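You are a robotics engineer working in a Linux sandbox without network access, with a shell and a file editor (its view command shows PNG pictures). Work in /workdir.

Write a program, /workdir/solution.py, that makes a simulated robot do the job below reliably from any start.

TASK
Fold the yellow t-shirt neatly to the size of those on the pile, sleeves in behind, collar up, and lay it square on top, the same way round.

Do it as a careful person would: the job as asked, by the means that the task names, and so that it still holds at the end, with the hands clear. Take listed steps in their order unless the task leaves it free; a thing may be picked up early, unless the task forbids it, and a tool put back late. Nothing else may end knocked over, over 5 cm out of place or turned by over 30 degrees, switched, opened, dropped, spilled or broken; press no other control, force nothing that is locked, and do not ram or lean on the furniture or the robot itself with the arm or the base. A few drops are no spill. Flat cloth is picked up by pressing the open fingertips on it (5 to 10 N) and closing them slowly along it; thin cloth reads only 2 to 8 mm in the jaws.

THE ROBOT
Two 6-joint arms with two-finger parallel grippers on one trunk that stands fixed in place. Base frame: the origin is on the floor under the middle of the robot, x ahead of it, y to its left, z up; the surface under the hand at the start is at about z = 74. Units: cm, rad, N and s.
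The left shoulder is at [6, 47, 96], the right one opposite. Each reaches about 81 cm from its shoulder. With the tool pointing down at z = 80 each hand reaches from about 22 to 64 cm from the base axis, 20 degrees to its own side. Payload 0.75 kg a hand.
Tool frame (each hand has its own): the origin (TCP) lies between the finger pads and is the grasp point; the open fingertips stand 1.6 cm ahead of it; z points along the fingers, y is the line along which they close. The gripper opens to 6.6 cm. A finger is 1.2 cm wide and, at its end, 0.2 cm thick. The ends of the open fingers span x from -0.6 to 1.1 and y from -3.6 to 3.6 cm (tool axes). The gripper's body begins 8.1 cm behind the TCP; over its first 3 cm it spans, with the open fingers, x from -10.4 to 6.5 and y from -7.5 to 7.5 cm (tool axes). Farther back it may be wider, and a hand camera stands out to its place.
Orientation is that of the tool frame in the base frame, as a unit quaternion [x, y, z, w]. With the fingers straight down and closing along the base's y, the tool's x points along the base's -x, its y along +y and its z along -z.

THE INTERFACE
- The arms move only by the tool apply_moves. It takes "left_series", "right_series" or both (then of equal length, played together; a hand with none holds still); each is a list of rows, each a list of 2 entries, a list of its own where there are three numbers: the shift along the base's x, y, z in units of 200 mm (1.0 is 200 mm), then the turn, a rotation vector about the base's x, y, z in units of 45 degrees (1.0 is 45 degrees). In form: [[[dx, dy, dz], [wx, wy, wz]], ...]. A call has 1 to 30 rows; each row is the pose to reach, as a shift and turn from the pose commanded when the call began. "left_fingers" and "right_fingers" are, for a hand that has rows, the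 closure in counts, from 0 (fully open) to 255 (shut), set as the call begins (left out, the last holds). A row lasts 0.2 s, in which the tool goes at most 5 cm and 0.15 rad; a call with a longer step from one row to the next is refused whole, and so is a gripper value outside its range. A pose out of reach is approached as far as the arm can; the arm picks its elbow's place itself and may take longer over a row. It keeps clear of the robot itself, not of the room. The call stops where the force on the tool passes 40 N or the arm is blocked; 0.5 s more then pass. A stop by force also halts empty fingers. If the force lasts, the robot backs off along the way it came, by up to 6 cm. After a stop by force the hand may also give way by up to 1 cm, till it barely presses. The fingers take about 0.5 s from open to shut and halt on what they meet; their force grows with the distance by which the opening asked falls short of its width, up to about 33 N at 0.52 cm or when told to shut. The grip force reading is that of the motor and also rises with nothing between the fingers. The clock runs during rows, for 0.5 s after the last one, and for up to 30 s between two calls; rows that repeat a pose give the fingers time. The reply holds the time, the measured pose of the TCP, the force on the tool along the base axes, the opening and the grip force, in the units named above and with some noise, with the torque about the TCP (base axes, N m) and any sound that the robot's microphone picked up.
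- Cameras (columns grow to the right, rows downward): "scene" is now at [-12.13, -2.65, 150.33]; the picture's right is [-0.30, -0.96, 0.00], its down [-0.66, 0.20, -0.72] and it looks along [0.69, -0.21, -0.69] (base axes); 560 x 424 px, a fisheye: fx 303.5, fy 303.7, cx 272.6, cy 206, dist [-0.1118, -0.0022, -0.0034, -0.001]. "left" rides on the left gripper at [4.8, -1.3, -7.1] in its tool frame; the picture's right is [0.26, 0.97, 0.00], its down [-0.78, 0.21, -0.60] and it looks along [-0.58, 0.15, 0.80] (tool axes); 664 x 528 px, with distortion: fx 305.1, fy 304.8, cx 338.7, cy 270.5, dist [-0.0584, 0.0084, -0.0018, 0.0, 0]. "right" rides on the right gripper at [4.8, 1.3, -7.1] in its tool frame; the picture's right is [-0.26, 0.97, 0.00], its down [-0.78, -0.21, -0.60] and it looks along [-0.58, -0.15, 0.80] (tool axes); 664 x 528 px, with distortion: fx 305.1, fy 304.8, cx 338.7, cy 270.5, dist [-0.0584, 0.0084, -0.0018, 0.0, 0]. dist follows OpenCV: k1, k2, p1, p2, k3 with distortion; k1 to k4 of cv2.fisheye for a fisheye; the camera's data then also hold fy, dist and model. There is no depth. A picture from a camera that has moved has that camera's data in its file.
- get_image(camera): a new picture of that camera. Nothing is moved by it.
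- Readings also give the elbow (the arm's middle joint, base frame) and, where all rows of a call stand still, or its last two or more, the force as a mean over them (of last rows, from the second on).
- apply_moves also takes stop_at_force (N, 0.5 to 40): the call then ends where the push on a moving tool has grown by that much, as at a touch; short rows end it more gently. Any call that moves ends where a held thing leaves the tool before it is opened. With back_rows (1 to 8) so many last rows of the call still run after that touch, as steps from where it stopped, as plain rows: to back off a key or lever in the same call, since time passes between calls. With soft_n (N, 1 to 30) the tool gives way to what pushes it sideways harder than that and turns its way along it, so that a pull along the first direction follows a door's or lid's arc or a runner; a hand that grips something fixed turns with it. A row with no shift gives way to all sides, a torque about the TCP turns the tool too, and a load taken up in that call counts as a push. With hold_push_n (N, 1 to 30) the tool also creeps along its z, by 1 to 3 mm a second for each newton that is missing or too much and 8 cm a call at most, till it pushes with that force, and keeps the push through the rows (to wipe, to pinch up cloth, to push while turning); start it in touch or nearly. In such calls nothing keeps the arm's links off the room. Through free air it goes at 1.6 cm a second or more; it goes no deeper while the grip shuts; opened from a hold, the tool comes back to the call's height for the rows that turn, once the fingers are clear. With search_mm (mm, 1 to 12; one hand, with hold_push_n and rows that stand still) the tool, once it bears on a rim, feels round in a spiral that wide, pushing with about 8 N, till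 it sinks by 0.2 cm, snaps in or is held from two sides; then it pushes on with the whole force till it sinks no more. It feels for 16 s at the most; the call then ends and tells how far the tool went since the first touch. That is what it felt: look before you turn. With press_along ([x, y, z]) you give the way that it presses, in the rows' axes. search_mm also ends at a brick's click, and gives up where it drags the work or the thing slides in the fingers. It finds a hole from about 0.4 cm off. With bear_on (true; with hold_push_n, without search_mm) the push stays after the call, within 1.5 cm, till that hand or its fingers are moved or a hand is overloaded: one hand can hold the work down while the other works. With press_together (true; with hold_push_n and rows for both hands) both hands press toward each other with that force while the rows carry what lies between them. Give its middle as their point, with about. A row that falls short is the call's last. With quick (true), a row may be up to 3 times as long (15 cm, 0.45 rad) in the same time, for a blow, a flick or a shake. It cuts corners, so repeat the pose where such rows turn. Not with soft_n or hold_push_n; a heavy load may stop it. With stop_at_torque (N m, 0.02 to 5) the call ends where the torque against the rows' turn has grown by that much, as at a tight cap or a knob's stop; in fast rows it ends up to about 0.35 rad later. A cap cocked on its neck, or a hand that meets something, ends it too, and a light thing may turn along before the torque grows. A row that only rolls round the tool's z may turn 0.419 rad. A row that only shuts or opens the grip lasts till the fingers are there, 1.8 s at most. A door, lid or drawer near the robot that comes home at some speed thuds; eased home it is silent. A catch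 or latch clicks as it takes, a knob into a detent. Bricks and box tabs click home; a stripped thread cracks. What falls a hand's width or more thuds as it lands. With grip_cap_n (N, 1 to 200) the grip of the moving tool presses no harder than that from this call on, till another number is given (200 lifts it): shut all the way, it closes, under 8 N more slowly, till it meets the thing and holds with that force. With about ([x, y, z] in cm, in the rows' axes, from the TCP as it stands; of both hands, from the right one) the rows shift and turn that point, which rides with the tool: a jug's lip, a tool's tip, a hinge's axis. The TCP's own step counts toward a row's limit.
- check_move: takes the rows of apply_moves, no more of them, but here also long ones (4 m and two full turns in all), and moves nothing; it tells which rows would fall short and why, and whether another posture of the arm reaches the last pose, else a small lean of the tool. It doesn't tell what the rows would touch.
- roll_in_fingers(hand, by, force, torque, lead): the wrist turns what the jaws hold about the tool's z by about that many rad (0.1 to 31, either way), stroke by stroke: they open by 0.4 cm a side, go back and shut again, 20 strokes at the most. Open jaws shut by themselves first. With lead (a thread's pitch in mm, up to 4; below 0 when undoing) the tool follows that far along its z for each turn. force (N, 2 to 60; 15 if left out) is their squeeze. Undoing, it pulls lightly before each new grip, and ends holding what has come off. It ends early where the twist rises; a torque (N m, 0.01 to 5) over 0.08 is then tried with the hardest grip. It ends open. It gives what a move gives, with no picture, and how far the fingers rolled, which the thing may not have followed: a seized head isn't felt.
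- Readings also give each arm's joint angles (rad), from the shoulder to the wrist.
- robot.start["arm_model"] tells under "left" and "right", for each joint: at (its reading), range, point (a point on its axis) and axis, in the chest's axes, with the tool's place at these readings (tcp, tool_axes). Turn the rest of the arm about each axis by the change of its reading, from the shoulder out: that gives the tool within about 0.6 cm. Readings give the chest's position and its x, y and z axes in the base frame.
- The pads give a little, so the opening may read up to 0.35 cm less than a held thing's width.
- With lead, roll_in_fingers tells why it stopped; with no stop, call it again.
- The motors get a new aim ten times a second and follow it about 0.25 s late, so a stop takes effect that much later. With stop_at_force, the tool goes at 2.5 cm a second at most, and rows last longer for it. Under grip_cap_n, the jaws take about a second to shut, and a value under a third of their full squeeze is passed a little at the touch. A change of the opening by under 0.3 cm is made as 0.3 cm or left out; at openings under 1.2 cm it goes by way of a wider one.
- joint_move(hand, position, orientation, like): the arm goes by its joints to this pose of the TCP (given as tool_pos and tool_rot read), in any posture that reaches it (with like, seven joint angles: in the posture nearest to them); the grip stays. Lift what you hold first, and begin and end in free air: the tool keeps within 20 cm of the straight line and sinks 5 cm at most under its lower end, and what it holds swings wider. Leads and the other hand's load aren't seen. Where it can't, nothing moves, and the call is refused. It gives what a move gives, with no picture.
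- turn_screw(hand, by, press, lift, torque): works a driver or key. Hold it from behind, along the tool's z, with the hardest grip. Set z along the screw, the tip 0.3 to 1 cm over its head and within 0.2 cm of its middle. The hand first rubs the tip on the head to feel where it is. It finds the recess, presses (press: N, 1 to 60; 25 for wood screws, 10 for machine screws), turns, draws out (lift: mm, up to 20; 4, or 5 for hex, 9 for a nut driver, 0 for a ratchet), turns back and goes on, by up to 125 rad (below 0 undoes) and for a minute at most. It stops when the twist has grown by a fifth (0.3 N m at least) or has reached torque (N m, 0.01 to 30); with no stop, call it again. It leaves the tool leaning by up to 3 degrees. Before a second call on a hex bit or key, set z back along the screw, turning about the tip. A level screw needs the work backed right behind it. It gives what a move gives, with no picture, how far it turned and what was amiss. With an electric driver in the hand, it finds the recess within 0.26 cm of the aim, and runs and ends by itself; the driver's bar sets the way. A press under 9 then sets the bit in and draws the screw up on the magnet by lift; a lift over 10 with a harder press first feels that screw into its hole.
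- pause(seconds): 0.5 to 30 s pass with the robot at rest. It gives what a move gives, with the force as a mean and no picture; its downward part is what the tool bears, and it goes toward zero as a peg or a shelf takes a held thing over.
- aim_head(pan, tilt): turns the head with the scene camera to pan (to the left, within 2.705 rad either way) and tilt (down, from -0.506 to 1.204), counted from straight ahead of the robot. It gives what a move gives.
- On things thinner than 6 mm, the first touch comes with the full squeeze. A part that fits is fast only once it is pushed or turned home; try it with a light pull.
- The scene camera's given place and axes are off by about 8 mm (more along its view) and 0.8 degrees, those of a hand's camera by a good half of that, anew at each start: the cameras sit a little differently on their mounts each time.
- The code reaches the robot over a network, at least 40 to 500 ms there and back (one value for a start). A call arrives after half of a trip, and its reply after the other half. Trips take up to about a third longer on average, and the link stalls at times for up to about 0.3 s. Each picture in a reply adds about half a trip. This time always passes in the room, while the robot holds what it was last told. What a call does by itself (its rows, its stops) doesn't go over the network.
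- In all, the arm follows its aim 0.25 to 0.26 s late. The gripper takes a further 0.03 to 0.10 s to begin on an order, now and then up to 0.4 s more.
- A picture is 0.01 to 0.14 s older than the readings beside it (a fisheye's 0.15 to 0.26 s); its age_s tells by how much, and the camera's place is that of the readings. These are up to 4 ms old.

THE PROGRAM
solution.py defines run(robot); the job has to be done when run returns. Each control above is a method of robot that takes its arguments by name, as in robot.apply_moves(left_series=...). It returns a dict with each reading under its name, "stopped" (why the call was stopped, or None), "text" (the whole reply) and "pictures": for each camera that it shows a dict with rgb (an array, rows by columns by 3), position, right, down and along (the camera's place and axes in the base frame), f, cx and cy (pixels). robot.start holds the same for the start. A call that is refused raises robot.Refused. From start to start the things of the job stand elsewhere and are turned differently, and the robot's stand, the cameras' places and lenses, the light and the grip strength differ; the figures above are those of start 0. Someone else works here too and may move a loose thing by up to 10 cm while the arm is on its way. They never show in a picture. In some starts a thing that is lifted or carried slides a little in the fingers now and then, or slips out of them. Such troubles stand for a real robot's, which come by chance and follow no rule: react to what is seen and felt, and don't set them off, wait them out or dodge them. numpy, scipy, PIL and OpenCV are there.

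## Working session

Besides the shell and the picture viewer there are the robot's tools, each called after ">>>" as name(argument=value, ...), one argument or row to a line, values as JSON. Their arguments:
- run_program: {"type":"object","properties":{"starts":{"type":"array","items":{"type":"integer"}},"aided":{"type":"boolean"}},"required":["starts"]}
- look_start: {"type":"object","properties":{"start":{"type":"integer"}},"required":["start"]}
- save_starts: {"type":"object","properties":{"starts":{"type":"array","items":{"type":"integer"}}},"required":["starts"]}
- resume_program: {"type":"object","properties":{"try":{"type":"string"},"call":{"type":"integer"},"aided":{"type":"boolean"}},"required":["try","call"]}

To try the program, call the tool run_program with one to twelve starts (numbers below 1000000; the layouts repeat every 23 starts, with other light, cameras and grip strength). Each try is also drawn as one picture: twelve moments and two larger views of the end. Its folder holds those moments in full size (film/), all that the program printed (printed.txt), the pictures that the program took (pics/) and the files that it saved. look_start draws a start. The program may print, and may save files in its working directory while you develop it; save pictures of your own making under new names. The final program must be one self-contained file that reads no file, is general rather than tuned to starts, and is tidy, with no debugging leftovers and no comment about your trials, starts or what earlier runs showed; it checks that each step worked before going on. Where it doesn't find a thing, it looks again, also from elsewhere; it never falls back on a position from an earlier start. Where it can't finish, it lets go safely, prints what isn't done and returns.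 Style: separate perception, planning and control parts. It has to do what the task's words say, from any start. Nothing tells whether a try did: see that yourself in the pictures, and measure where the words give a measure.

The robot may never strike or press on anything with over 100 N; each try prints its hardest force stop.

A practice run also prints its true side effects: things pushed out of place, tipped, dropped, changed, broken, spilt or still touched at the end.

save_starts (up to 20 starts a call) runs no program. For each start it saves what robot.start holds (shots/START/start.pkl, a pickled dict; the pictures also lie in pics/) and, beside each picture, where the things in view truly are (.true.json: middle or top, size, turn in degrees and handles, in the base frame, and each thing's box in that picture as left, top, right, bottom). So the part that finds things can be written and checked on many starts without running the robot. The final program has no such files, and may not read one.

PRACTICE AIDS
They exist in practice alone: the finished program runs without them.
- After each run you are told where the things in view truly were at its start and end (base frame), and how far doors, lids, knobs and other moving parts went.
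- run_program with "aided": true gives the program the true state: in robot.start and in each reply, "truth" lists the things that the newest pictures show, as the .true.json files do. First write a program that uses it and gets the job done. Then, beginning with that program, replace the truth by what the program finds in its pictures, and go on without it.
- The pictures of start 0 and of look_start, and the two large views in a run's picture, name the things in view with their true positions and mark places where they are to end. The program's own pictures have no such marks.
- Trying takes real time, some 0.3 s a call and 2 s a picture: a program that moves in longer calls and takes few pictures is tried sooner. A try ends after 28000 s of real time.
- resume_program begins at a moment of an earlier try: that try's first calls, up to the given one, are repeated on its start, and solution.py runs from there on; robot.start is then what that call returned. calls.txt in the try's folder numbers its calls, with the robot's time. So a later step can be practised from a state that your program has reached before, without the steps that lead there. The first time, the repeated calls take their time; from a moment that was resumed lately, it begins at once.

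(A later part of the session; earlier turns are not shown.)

```bash
cd /workdir; ls runs | tail -30; cat dev/ctl.py; cat dev/ops.py; cat dev/e6.py
```

```text
002_start1
004_start6
005_start21
005_start6
005_start9
006_start29
006_start52
006_start75
009_start107
009_start130
009_start15
009_start38
009_start61
009_start84
010_start15
011_start0
011_start10
011_start15
011_start18
011_start29
011_start38
011_start5
011_start61
011_start84
import time, pickle
import numpy as np, cv2
from scipy.spatial.transform import Rotation as Rot
np.set_printoptions(precision=2, suppress=True, linewidth=200)

def log(*a):
    with open('log.txt', 'a') as f: print(*a, file=f)

HANDS = ('left', 'right')
TIP = 1.6
TABLE = 74.15
FULL = 6.6
FRICTION_LAG = np.radians([0.2, 1.0, 0.45, 0.3, 0.2, 0.15])
DOWN = Rot.from_quat([0, 1, 0, 0])


def unit(deg):
    return np.array([np.cos(np.radians(deg)), np.sin(np.radians(deg))])


def bearing(v):
    return np.degrees(np.arctan2(v[1], v[0]))


def wrap(deg):
    return (deg + 180) % 360 - 180


def attitude(yaw=0.0, lean=(0, 0)):
    """Fingers down, closing along unit(yaw + 90), then leant to point along lean (degrees, in x and y)."""
    return (Rot.from_rotvec(np.radians([lean[1], -lean[0], 0])) * Rot.from_euler('z', yaw, degrees=True) * DOWN)


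class Pose:
    """Place of the point between the fingertips, and the tool's orientation."""
    def __init__(self, p, r):
        self.p, self.r = np.array(p, float), r

    @property
    def tcp(self):
        return self.p - TIP * self.r.apply([0, 0, 1])

    def moved(self, *shift):
        return Pose(self.p + np.array(shift, float), self.r)

    def at(self, z):
        return Pose([self.p[0], self.p[1], z], self.r)

    def toward(self, other, s):
        return Pose(self.p + (other.p - self.p) * s, Rot.from_rotvec((other.r * self.r.inv()).as_rotvec() * s) * self.r)


class Arm:
    def __init__(self, name, start):
        m, chest = start['arm_model'][name], np.array(start['chest position'])
        self.name = name
        self.used = [i for i, a in enumerate(m['axis']) if np.linalg.norm(a) > 0.5]
        self.at = np.array(m['at'])[self.used]
        self.limits = np.array(m['range'])[self.used]
        self.points = np.array(m['point'])[self.used] + chest
        self.axes = np.array(m['axis'])[self.used]
        self.axes /= np.linalg.norm(self.axes, axis=1)[:, None]
        self.tcp0 = np.array(m['tcp']) + chest
        self.rot0 = Rot.from_matrix(np.array(m['tool_axes']).T).as_matrix()
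        self.shoulder = self.points[1]
        self.hand_length = np.linalg.norm(self.tcp0 - self.points[4])
        self.lag = np.zeros(6)
        self.read(start)
        self.goal = self.pose
        self.command = (self.pose.tcp, self.pose.r)

    def read(self, reply):
        n = self.name
        r = Rot.from_quat(reply[n + '_tool_rot'])
        self.pose = Pose(np.array(reply[n + '_tool_pos']) + TIP * r.apply([0, 0, 1]), r)
        self.q = np.array(reply[n + '_joint angles'])[self.used]
        self.width = reply[n + '_gripper_width']
        self.force = np.array(reply[n + '_ft_force'])

    def forward(self, q):
        R, t, points, axes = np.eye(3), np.zeros(3), [], []
        for turn, a, p in zip(Rot.from_rotvec(self.axes * (q - self.at)[:, None]).as_matrix(), self.axes, self.points):
            points.append(R @ p + t)
            axes.append(R @ a)
            t, R = t + R @ (p - turn @ p), R @ turn
        tcp, axes = R @ self.tcp0 + t, np.array(axes)
        return tcp, Rot.from_matrix(R @ self.rot0), np.vstack([np.cross(axes, tcp - np.array(points)).T, axes.T])

    def inverse(self, pose, q):
        weight = np.array([1, 1, 1, 20, 20, 20.])
        for _ in range(25):
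            tcp, r, J = self.forward(q)
            e = np.r_[pose.tcp - tcp, (pose.r * r.inv()).as_rotvec()] * weight
            if np.abs(e).max() < 0.01:
                break
            J = J * weight[:, None]
            step = np.linalg.solve(J.T @ J + 0.3 * np.eye(6), J.T @ e)
            q = q + step * min(1, 0.4 / np.abs(step).max())
        return q

    def stretch(self, pose):
        return np.linalg.norm(pose.tcp - self.hand_length * pose.r.apply([0, 0, 1]) - self.shoulder)

    def within_reach(self, pose, limit=58.8):
        """The pose, leant away from the shoulder as far as the arm's length asks."""
        out = pose.p - self.shoulder
        axis = np.cross(pose.r.apply([0, 0, 1]), out)
        axis /= np.linalg.norm(axis)
        for angle in np.radians(np.arange(0, 80, 0.5)):
            leant = Pose(pose.p, Rot.from_rotvec(axis * angle) * pose.r)
            if self.stretch(leant) <= limit:
                break
        return leant

    def led(self, pose, q, lag):
        d = self.forward(q)[2] @ lag
        return pose.tcp + d[:3], Rot.from_rotvec(d[3:]) * pose.r

    def commands(self, path, lead):
        q, lag, out = self.inverse(self.goal, self.q), self.lag, []
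        for pose in path:
            nxt = self.inverse(pose, q)
            if lead:
                dq = nxt - q
                lag = lag + (FRICTION_LAG * np.sign(dq) - lag) * np.clip(np.abs(dq) / np.radians(0.5), 0, 1)
            q = nxt
            out.append(self.led(pose, q, lag))
        return out, lag


class Rig:
    def __init__(self, robot):
        self.robot, self.reply = robot, robot.start
        self.arm = {h: Arm(h, robot.start) for h in HANDS}
        self.n = 0

    def play(self, paths, width=None, touching=False, **options):
        """One call after the other along the paths. False if one was stopped."""
        count = max(len(p) for p in paths.values())
        paths = {h: [self.arm[h].within_reach(x) for x in list(p) + [p[-1]] * (count - len(p))] for h, p in paths.items()}
        planned, lags = {}, {}
        for h, path in paths.items():
            planned[h], lags[h] = self.arm[h].commands(path, 'hold_push_n' not in options)
            planned[h].insert(0, self.arm[h].command)
        rows = {h: [] for h in paths}
        for k in range(count):
            steps = {h: (c[k + 1][0] - c[k][0], (c[k + 1][1] * c[k][1].inv()).as_rotvec()) for h, c in planned.items()}
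            parts = max(int(max(np.linalg.norm(d) / 4.95, np.linalg.norm(w) / 0.148)) + 1 for d, w in steps.values())
            for h, (d, w) in steps.items():
                p, r = planned[h][k]
                rows[h] += [(p + d * i / parts, Rot.from_rotvec(w * i / parts) * r) for i in range(1, parts + 1)]
        total = len(next(iter(rows.values())))
        for h, w in (width or {}).items():
            options[h + '_fingers'] = int(np.clip(round(255 * (1 - w / FULL)), 0, 255))
        for i in range(0, total, 30):
            for h, row in rows.items():
                p0, r0 = self.arm[h].command
                options[h + '_series'] = [[((p - p0) / 20).tolist(), ((r * r0.inv()).as_rotvec() / (np.pi / 4)).tolist()] for p, r in row[i:i + 30]]
                self.arm[h].command = row[i:i + 30][-1]
            self.reply = self.robot.apply_moves(**options)
            stopped = self.reply['stopped'] or next((f'{k}: {v}' for k, v in self.reply.items() if 'approached as far' in k), None)
            if stopped:
                log('STOP', stopped)
                break
        for h, arm in self.arm.items():
            arm.read(self.reply)
            if h not in paths:
                continue
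            arm.lag = np.zeros(6) if stopped else lags[h]
            if 'hold_push_n' in options and not stopped:
                sink = np.linalg.lstsq(arm.forward(arm.q)[2], [0, 0, -0.5, 0, 0, 0], rcond=None)[0]
                arm.lag = sink + FRICTION_LAG * np.clip(sink / np.radians(0.2), -1, 1)
            arm.goal = arm.pose if stopped else paths[h][-1]
            if 'hold_push_n' in options:
                arm.goal = Pose(arm.pose.p, arm.goal.r)
            if stopped or not touching:
                arm.command = arm.led(arm.pose, arm.q, arm.lag)
        return not stopped

    def through(self, ways, step=4.5, **options):
        """Straight lines through the given poses; the hands reach theirs together."""
        paths = {h: [] for h in ways}
        now = {h: self.arm[h].goal for h in ways}
        for k in range(len(next(iter(ways.values())))):
            s = step[k] if isinstance(step, (list, tuple)) else step
            n = max(int(max(np.linalg.norm(w[k].tcp - now[h].tcp) / s, (w[k].r * now[h].r.inv()).magnitude() / 0.135)) + 1 for h, w in ways.items())
            for h, w in ways.items():
                paths[h] += [now[h].toward(w[k], i / n) for i in range(1, n + 1)]
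                now[h] = w[k]
        return self.play(paths, **options)

    def reachable(self, h, p, yaw, lean=(0, 0), along=None, limit=57.5):
        """Pose at p, leant further (along that bearing, or away from the shoulder) as far as the reach asks."""
        arm = self.arm[h]
        out = np.array(p[:2]) - arm.shoulder[:2]
        way = unit(bearing(out) if along is None else along)
        way = way if way @ out > 0 else -way
        for extra in np.arange(0, 50, 1.0):
            pose = Pose(p, attitude(yaw, np.array(lean) + extra * way))
            if arm.stretch(pose) <= limit:
                break
        return pose

    # development only
    def show(self, tag, hands=HANDS):
        for h in hands:
            a = self.arm[h]
            log(f"[{self.reply['clock']:.0f}] {tag} {h[0]} {a.pose.p.round(1)} err {(a.pose.p - a.goal.p).round(1)} rot {np.degrees((a.pose.r * a.goal.r.inv()).as_rotvec()).round(0)} lean {np.degrees(np.arccos(-a.pose.r.apply([0,0,1])[2])):.0f} Fz {a.force[2]} w {a.width}")

    def pic(self, cam):
        r = self.robot.get_image(camera=cam)
        for t in r.get('truth', []):
            if t['name'] == 'yellow t-shirt' and cam == 'scene':
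                log('   TRUTH', *[t[k] for k in ('centre', 'own_corners', 'neck', 'top_z', 'lies_open')])
        return r['pictures'][cam]


def pinch(b, poses, opening=5, force=7, pics=True, level=TABLE):
    hs = list(poses)
    b.through({h: [b.arm[h].goal.at(max(82, b.arm[h].goal.p[2])), p.at(level + 8), p.at(level + 0.6)] for h, p in poses.items()}, step=[4.5, 4.5, 2.5], width={h: opening for h in hs}); b.show('above', hs)
    b.play({h: [poses[h].at(b.arm[h].goal.p[2])] * 5 for h in hs}, hold_push_n=force); b.show('press', hs)
    b.play({h: [b.arm[h].goal] * 6 for h in hs}, width={h: 0 for h in hs}, hold_push_n=force, grip_cap_n=30); b.show('closed', hs)
    if pics:
        for h in hs: b.pic(h)


def park(b, pic=True):
    b.through({h: [b.arm[h].goal.at(max(84, b.arm[h].goal.p[2])), Pose([32, s * 36, 98], attitude(-s * 20))] for h, s in (('left', 1), ('right', -1))}, width={h: FULL for h in HANDS})
    if pic: b.pic('scene')


def key(robot, table):
    pan = robot.start['head pan, tilt']
    return min(table, key=lambda e: abs(e[0] - pan[0]) + abs(e[1] - pan[1]))[2]


def truth(robot):
    t = robot.get_image(camera='scene')['truth']
    shirt = [x for x in t if x['name'] == 'yellow t-shirt'][0]
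    pile = max([x for x in t if x['name'] != 'yellow t-shirt'], key=lambda x: x['centre'][2])
    return shirt, pile


def xyz(p, z): return np.array([p[0], p[1], z])
def probe(robot, b):
    h = 'left'; a = b.arm[h]
    for yaw, lean in ((0, (0, 0)), (0, (15, 0)), (0, (30, 0)), (0, (-15, 0)), (-45, (0, 0)), (-45, (14, -14)), (-90, (0, 0)), (-90, (0, -25)), (-135, (0, 0)), (-180, (0, 0)), (90, (0, 0)), (-90, (30, 0))):
        lo, hi, why = 12, 36, ''
        for _ in range(5):
            x = (lo + hi) / 2; rows = []
            for pose in (Pose([36, 10, 90], attitude(yaw / 2, lean)), Pose([36, 10, 85], attitude(yaw, lean)), Pose([36, 10, 74.3], attitude(yaw, lean)), Pose([x, 10, 74.3], attitude(yaw, lean))):
                rows.append([((pose.tcp - a.command[0]) / 20).tolist(), ((pose.r * a.command[1].inv()).as_rotvec() / (np.pi / 4)).tolist()])
            t = robot.check_move(left_series=rows)['text']
            if 'every row' in t: hi = x
            else: lo = x; why = t
        log(yaw, lean, hi, why[:150])


def tuck(b, pts, inward, H, op=5, lean=0, out=0.0, pics=True):
    """pts: hand -> xy on the crease"""
    yaw = wrap(2 * (bearing(inward) - 90)) / 2
    base = {h: b.reachable(h, xyz(p, TABLE), yaw, along=yaw) for h, p in pts.items()}
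    pinch(b, base, op, pics=False)
    at = lambda h, k, dz=0, o=0, l=0: Pose(xyz(pts[h] + inward * (H[h] * k - o), TABLE + H[h] * k + dz), Rot.from_rotvec(np.radians(l) * np.array([inward[1], -inward[0], 0])) * base[h].r)
    b.through({h: [at(h, 0.1, 1), at(h, 1, 0.5)] for h in pts}, step=2.2); b.show('up')
    b.through({h: [at(h, 0.5, 0, 1, lean / 2), at(h, 0, 0.8, out, lean)] for h in pts}, step=1.8); b.show('down')
    b.play({h: [b.arm[h].goal] for h in pts}, width={h: 2.5 for h in pts})
    b.through({h: [b.arm[h].goal.moved(*(-inward * 2.5), 0), b.arm[h].goal.moved(*(-inward * 3.5), 6)] for h in pts}, step=2.2)


def run(robot):
    b = Rig(robot); v = key(robot, KEYS); log('variant', v)
    robot.aim_head(pan=0.0, tilt=0.9)
    if v == 0: return probe(robot, b)
    shirt, pile = truth(robot)
    c = np.array(shirt['own_corners'])[:, :2]; o = (c[0] + c[1]) / 2; ev = (c[1] - c[0]) / np.linalg.norm(c[1] - c[0]); eu = np.array([ev[1], -ev[0]])
    P = lambda u, w: o + u * eu + w * ev
    if v < 5:
        for s, far, near in ((1, 'left', 'right'), (-1, 'right', 'left')):
            tuck(b, {far: P(33.5, 9 * s), near: P(4.5, 9 * s)}, -s * ev, {far: 13, near: 8}, op=(5, 5, 4, 4)[v - 1], out=(0, 1, 0.5, 1)[v - 1])
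            park(b)
            shirt, _ = truth(robot)
        b.through({'left': [Pose([28, 3, 100], attitude(0, (-15, 0)))]}); b.pic('left'); park(b, False)
        h = 'right'; yaw = 90
        mid = np.array([shirt['neck'][0] - 19.5, -1])
        pinch(b, {h: b.reachable(h, xyz(mid, TABLE + 0.3), yaw, along=90)}, (6.6, 5, 6.6, 5)[v - 1], level=TABLE + 0.4)
        b.through({h: [b.arm[h].goal.moved(0, 0, 3), Pose(xyz(mid + [0, -6], 100), attitude(yaw))]}, step=2); b.show('up', [h]); b.pic('scene'); b.pic('left')
        e = unit(pile['yaw'] + 90); pc = np.array(pile['centre'][:2]); py = bearing(e) + 90
        b.through({h: [Pose(xyz(pc + e * 10, 100), attitude(py))]}, step=3); b.show('over', [h]); b.pic('scene')
        ln = (0, 0, 30, 30)[v - 1]
        b.through({h: [Pose(xyz(pc + e * 10, 97), attitude(py)), Pose(xyz(pc + e * 2, 89), attitude(py, e * ln / 2)), Pose(xyz(pc - e * 8.5, 79.3), attitude(py, e * ln))]}, step=1.5); b.show('laid', [h]); b.pic('scene'); b.pic(h)
        b.play({h: [b.arm[h].goal]}, width={h: 3})
        b.through({h: [b.arm[h].goal.moved(*(-e * 2.5), 0), b.arm[h].goal.moved(*(-e * 3), 8)]}, step=2)
        b.through({h: [Pose(xyz(pc - e * 8, 100), attitude(bearing(e), -e * 10))]}, width={h: FULL}); b.pic(h)
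        park(b)
        return
    s = 1 if o[1] < 1 else -1
    far, near = ('left', 'right') if s > 0 else ('right', 'left')
    d = 3.6
    sl, hm = np.array([30.6 - 0.31 * d, 23 - 0.95 * d]), np.array([0.71 * d, 15.1 - 0.71 * d])
    g = {far: P(sl[0], s * sl[1]), near: P(hm[0], s * hm[1])}
    yaw = {far: bearing(eu) - s * 18, near: bearing(eu) + s * 45}
    pinch(b, {h: b.reachable(h, xyz(g[h], TABLE), yaw[h], along=yaw[h]) for h in g}, 4.2)
    L = np.linalg.norm(g[far] - g[near]) - 2.5; a0 = bearing(g[far] - g[near]); m0 = (g[far] + g[near]) / 2
    def line(m, a, z, tilt=0, lean=(0, 0), extra=0):
        return {h: Pose(xyz(m + k * unit(a) * (L + extra) / 2, z + k * tilt), attitude(yaw[h] + a - a0, lean)) for h, k in ((far, 1), (near, -1))}
    def go(*ls, **kw): b.through({h: [l[h] for l in ls] for h in g}, **kw)
    yc = 8.0
    go(line(m0 - s * ev * 1, a0, 78, extra=2), line(m0 - s * ev * 5, a0, 92, 2, extra=2), line(np.array([36, yc / 2]), s * 50, 108, 3, (25, 0), extra=2), step=3); b.show('up'); b.pic('scene')
    go(line(np.array([23, yc - 3]), s * 90, 115, 3, (20, 0), extra=2), step=3); b.show('hang'); b.pic('scene')
    go(line(np.array([25, yc - 3]), s * 90, 110, 3, (10, 0), extra=2), line(np.array([42, yc - 3]), s * 90, 91, 2, (0, 0), extra=2), step=2.5); b.show('half'); b.pic('scene')
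    go(line(np.array([57, yc - 3]), s * 90, 77, 0, (0, 0), extra=2), line(np.array([59, yc - 3]), s * 90, 75.3, 0, (0, 0), extra=2), step=2.5); b.show('laid'); b.pic('left'); b.pic('right')
    b.play({h: [b.arm[h].goal] for h in g}, width={h: 3 for h in g})
    b.through({h: [b.arm[h].goal.moved(1.5, 0, 0), b.arm[h].goal.moved(1.5, 0, 6)] for h in g}, step=2.2); b.pic('left'); b.pic('right')
    park(b)
```

```bash
cd /workdir; cat dev/cam.py dev/mk.py dev/mont.py; cat runs/011_start29/log.txt | head -60; ls runs/011_start15 runs/011_start15/pics
```

```text
import numpy as np, cv2, json, pickle
def load(png):
    d=json.load(open(png[:-4]+'.json')); d={k:(np.array(v) if isinstance(v,list) else v) for k,v in d.items()}
    d['rgb']=cv2.imread(png)[:,:,::-1].copy(); return d
def project(c,P):
    P=np.asarray(P,float); D=P-c['position']
    x,y,z=D@c['right'],D@c['down'],D@c['along']
    k=c['dist']
    if c['model']=='fisheye':
        r=np.hypot(x,y)+1e-9; t=np.arctan2(r,z); td=t*(1+k[0]*t**2+k[1]*t**4+k[2]*t**6+k[3]*t**8)
        a,b=x/r*td,y/r*td; ok=t<1.2
    else:
        ok=z>0.5; z=np.where(ok,z,1); x=x/z;y=y/z; r2=x*x+y*y; ok&=r2<3.0
        g=1+k[0]*r2+k[1]*r2**2+k[4]*r2**3
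        a=x*g+2*k[2]*x*y+k[3]*(r2+2*x*x); b=y*g+k[2]*(r2+2*y*y)+2*k[3]*x*y
    uv=np.stack([c['f']*a+c['cx'],c['fy']*b+c['cy']],-1); uv[~ok]=-1e4
    return uv
def ray(c,uv):
    uv=np.asarray(uv,float).reshape(-1,1,2); K=np.array([[c['f'],0,c['cx']],[0,c['fy'],c['cy']],[0,0,1]])
    n=(cv2.fisheye.undistortPoints(uv,K,np.array(c['dist'],float)) if c['model']=='fisheye' else cv2.undistortPoints(uv,K,np.array(c['dist'],float))).reshape(-1,2)
    return n[:,:1]*c['right']+n[:,1:]*c['down']+c['along']
def onplane(c,uv,z):
    d=ray(c,uv); return c['position']+d*((z-c['position'][2])/d[:,2:])
def ortho(c,z=74.3,xr=(10,80),yr=(-62,48),s=10,grid=True):
    xs=np.arange(xr[1],xr[0],-1/s); ys=np.arange(yr[1],yr[0],-1/s)
    X,Y=np.meshgrid(xs,ys,indexing='ij'); uv=project(c,np.stack([X,Y,np.full_like(X,z)],-1)).astype(np.float32)
    im=cv2.remap(c['rgb'][:,:,::-1].copy(),uv[...,0],uv[...,1],cv2.INTER_CUBIC)
    if grid:
        for x in range(int(np.ceil(xr[0]/5)*5),int(xr[1])+1,5):
            for y in range(int(np.ceil(yr[0]/5)*5),int(yr[1])+1,5):
                cv2.circle(im,(int(round((yr[1]-y)*s)),int(round((xr[1]-x)*s))),1,(255,255,255),-1)
            if x%10==0: cv2.putText(im,str(x),(2,int((xr[1]-x)*s)+4),0,0.4,(255,255,255),1)
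        for y in range(int(np.ceil(yr[0]/10)*10),int(yr[1])+1,10): cv2.putText(im,str(y),(int((yr[1]-y)*s)-8,12),0,0.4,(255,255,255),1)
    return im
"""mk.py experiment.py start... : builds solution.py, with VARIANTS keyed by the saved starts"""
import sys, pickle
tab=[(*pickle.load(open(f'/workdir/shots/{s}/start.pkl','rb'))['head pan, tilt'],i) for i,s in enumerate(sys.argv[2:])]
open('/workdir/solution.py','w').write(open('ctl.py').read()+open('ops.py').read()+f'\nKEYS={tab}\n'+open(sys.argv[1]).read())
import sys, cv2, numpy as np, glob, os
def mont(files, out, cols=3, w=560):
    ims=[]
    for f in files:
        im=cv2.imread(f); h=int(w*0.795)
        s=min(w/im.shape[1],h/im.shape[0]); im=cv2.resize(im,None,fx=s,fy=s,interpolation=cv2.INTER_AREA)
        c=np.zeros((h,w,3),np.uint8); c[:im.shape[0],:im.shape[1]]=im
        cv2.putText(c,os.path.basename(f)[:-4],(5,18),0,0.6,(0,0,255),2); ims.append(c)
    while len(ims)%cols: ims.append(np.zeros_like(ims[0]))
    cv2.imwrite(out,np.vstack([np.hstack(ims[i:i+cols]) for i in range(0,len(ims),cols)]))
if __name__=='__main__':
    mont(sys.argv[3:], '/workdir/m.png', int(sys.argv[1]), int(sys.argv[2]))
variant 0
0 (0, 0) 23.25 left hand would fall short: row 4 (row 4: the arm would meet the robot's body; short by 0.7 cm and 0.0 rad; another posture of the arm reaches the las
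0 (15, 0) 27.0 left hand would fall short: row 4 (row 4: the arm would meet the robot's body; short by 0.3 cm and 0.0 rad; no clear posture reaches the last pose fro
0 (30, 0) 28.5 left hand would fall short: row 4 (row 4: the arm would meet the robot's body; short by 0.7 cm and 0.0 rad; no clear posture reaches the last pose fro
0 (-15, 0) 18.75 left hand would fall short: row 4 (row 4: the arm would meet the robot's body; short by 1.0 cm and 0.0 rad; no clear posture reaches the last pose fro
-45 (0, 0) 24.0 left hand would fall short: row 4 (row 4: the arm would meet the robot's body; short by 0.6 cm and 0.0 rad; no clear posture reaches the last pose fro
-45 (14, -14) 26.25 left hand would fall short: row 4 (row 4: the arm would meet the robot's body; short by 0.9 cm and 0.0 rad; no clear posture reaches the last pose fro
-90 (0, 0) 24.0 left hand would fall short: row 4 (row 4: the arm would meet the robot's body; short by 0.4 cm and 0.0 rad; no clear posture reaches the last pose fro
-90 (0, -25) 25.5 left hand would fall short: row 4 (row 4: the arm would meet the robot's body; short by 0.4 cm and 0.0 rad; no clear posture reaches the last pose fro
-135 (0, 0) 24.0 left hand would fall short: row 4 (row 4: the arm would meet the robot's body; short by 0.7 cm and 0.0 rad; no clear posture reaches the last pose fro
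-180 (0, 0) 21.0 left hand would fall short: row 4 (row 4: the arm would meet the robot's body; short by 0.4 cm and 0.0 rad; no clear posture reaches the last pose fro
90 (0, 0) 24.0 left hand would fall short: row 4 (row 4: the arm would meet the robot's body; short by 0.6 cm and 0.0 rad; no clear posture reaches the last pose fro
-90 (30, 0) 30.0 left hand would fall short: row 4 (row 4: the arm would meet the robot's body; short by 0.6 cm and 0.0 rad; no clear posture reaches the last pose fro
runs/011_start15:
calls.txt
film
film.png
log.txt
pics
printed.txt
solution.py

runs/011_start15/pics:
000_left.json
000_left.png
000_right.json
000_right.png
000_scene.json
000_scene.png
002_scene.json
002_scene.png
014_scene.json
014_scene.png
015_scene.json
015_scene.png
026_scene.json
026_scene.png
027_scene.json
027_scene.png
029_left.json
029_left.png
035_right.json
035_right.png
038_scene.json
038_scene.png
039_left.json
039_left.png
041_scene.json
041_scene.png
043_scene.json
043_scene.png
044_right.json
044_right.png
049_right.json
049_right.png
051_scene.json
051_scene.png
```

```bash
cd /workdir; cat runs/011_start15/log.txt; python dev/mont.py 4 480 $(ls runs/011_start15/pics/*.png | tail -n +4)
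```

```text
variant 1
STOP right hand out of reach, approached as far as the arm can: row 11 (row 11: the arm would meet the robot's body; short by 1.1 cm and 0.0 rad)
[4] above l [53.3  8.5 74.5] err [0. 0. 0.] rot [0. 0. 0.] lean 15 Fz 8.3 w 5.02
[4] above r [24.4  7.4 75.1] err [0. 0. 0.] rot [0. 0. 0.] lean 6 Fz 2.3 w 5.0
[6] press l [53.6  8.2 74.5] err [0. 0. 0.] rot [ 0. -0. -0.] lean 15 Fz 9.5 w 5.02
[6] press r [24.6  8.  74.1] err [0. 0. 0.] rot [-0. -0.  0.] lean 6 Fz 8.9 w 5.02
[8] closed l [53.7  8.1 74.5] err [0. 0. 0.] rot [-0. -0.  1.] lean 15 Fz 9.0 w 0.42
[8] closed r [24.8  8.2 74. ] err [0. 0. 0.] rot [ 1.  0. -0.] lean 6 Fz 8.7 w 0.41
[10] up l [53.1 -4.7 85.4] err [-0.5  0.3 -2.2] rot [ 2.  2. -0.] lean 34 Fz -2.9 w 0.41
[10] up r [24.5 -0.3 82.5] err [-0.1 -0.3 -0.2] rot [-1.  0. -0.] lean 6 Fz -1.5 w 0.39
[13] down l [53.6  8.  75.9] err [-0. -0.  1.] rot [-1. -1.  0.] lean 16 Fz -2.2 w 0.41
[13] down r [24.5  7.8 75.2] err [-0.1 -0.2  0.3] rot [ 0. -0.  0.] lean 6 Fz 2.2 w 0.39
   TRUTH [40.7, 0.1, 74.5] [[20.0, -12.6, 74.3], [21.1, 7.3, 74.2], [53.3, 2.4, 74.3], [50.7, -20.7, 74.2]] [58.2, 2.4, 74.2] 76.8 0.82
STOP left hand out of reach, approached as far as the arm can: row 13 (row 13: the arm would meet the robot's body; short by 1.1 cm and 0.0 rad)
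[23] above r [ 53.  -10.6  78.3] err [0. 0. 0.] rot [0. 0. 0.] lean 10 Fz 1.0 w 5.0
[23] above l [24.5 -9.3 79.3] err [0. 0. 0.] rot [0. 0. 0.] lean 34 Fz 5.0 w 5.0
[25] press r [53.8 -9.8 76.7] err [0. 0. 0.] rot [ 0. -0.  0.] lean 10 Fz 1.7 w 5.0
[25] press l [ 24.6 -10.1  79.2] err [0. 0. 0.] rot [ 0. -0. -1.] lean 34 Fz 7.4 w 5.0
[27] closed r [54.1 -9.8 75.4] err [0. 0. 0.] rot [0. 0. 0.] lean 10 Fz 1.8 w 0.0
[27] closed l [ 24.6 -10.3  79.2] err [0. 0. 0.] rot [-0. -0. -0.] lean 34 Fz 8.3 w 0.0
STOP left hand out of reach, approached as far as the arm can: row 1 (row 1: the arm would meet the robot's body; short by 1.9 cm and 0.017 rad)
[28] up l [ 24.6 -10.3  79.2] err [0. 0. 0.] rot [0. 0. 0.] lean 34 Fz 8.0 w 0.0
[28] up r [53.8 -9.4 75.7] err [0. 0. 0.] rot [0. 0. 0.] lean 10 Fz 0.2 w 0.0
STOP stopped in row 3 (left hand): the arm was blocked (hand on the robot's body); the commanded pose is now the measured one
[29] down l [24.8 -9.9 79.8] err [0. 0. 0.] rot [0. 0. 0.] lean 34 Fz -0.1 w 0.0
[29] down r [53.8 -7.7 77.2] err [0. 0. 0.] rot [0. 0. 0.] lean 10 Fz -0.5 w 0.0
   TRUTH [40.7, 0.1, 74.5] [[20.0, -12.6, 74.3], [21.1, 7.3, 74.2], [53.3, 2.4, 74.3], [50.7, -20.7, 74.2]] [58.2, 2.4, 74.2] 76.8 0.82
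[44] above r [38.6 -1.2 74.1] err [-0.1 -0.2 -1. ] rot [-0.  1.  0.] lean 1 Fz 6.1 w 6.58
[46] press r [38.7 -1.2 74.1] err [0. 0. 0.] rot [-0.  0.  0.] lean 1 Fz 6.2 w 6.6
[48] closed r [38.9 -1.  74. ] err [0. 0. 0.] rot [ 0. -1.  0.] lean 1 Fz 9.8 w 0.42
[51] up r [38.8 -6.6 99.9] err [ 0.1  0.4 -0.1] rot [-1.  1. -0.] lean 1 Fz -3.1 w 0.41
   TRUTH [38.7, -6.4, 89.4] [[38.1, -10.0, 81.1], [29.8, -4.8, 79.6], [40.9, 0.1, 76.1], [38.1, -15.3, 82.5]] [43.6, -8.3, 84.5] 102.1 0.16
[54] over r [ 43.8 -40.5 100.8] err [-0.3 -0.1  0.8] rot [ 1. -0.  0.] lean 1 Fz -0.8 w 0.41
   TRUTH [43.9, -39.9, 90.0] [[42.6, -42.7, 81.7], [35.7, -36.2, 80.4], [47.9, -34.5, 76.7], [40.6, -46.9, 82.8]] [48.1, -43.3, 85.2] 102.8 0.15
[60] laid r [ 26.3 -34.5  80. ] err [-0.3 -0.2  0.7] rot [-0. -1. -0.] lean 1 Fz 2.9 w 0.41
   TRUTH [35.4, -36.8, 79.8] [[41.6, -42.5, 78.2], [35.8, -35.2, 78.2], [47.4, -32.9, 74.4], [36.0, -46.8, 78.6]] [40.5, -41.6, 82.3] 83.0 0.28
   TRUTH [35.5, -36.8, 79.7] [[41.6, -42.5, 78.2], [35.8, -35.2, 78.2], [47.6, -32.7, 74.1], [35.8, -46.8, 78.5]] [40.8, -41.8, 82.1] 82.9 0.29
```

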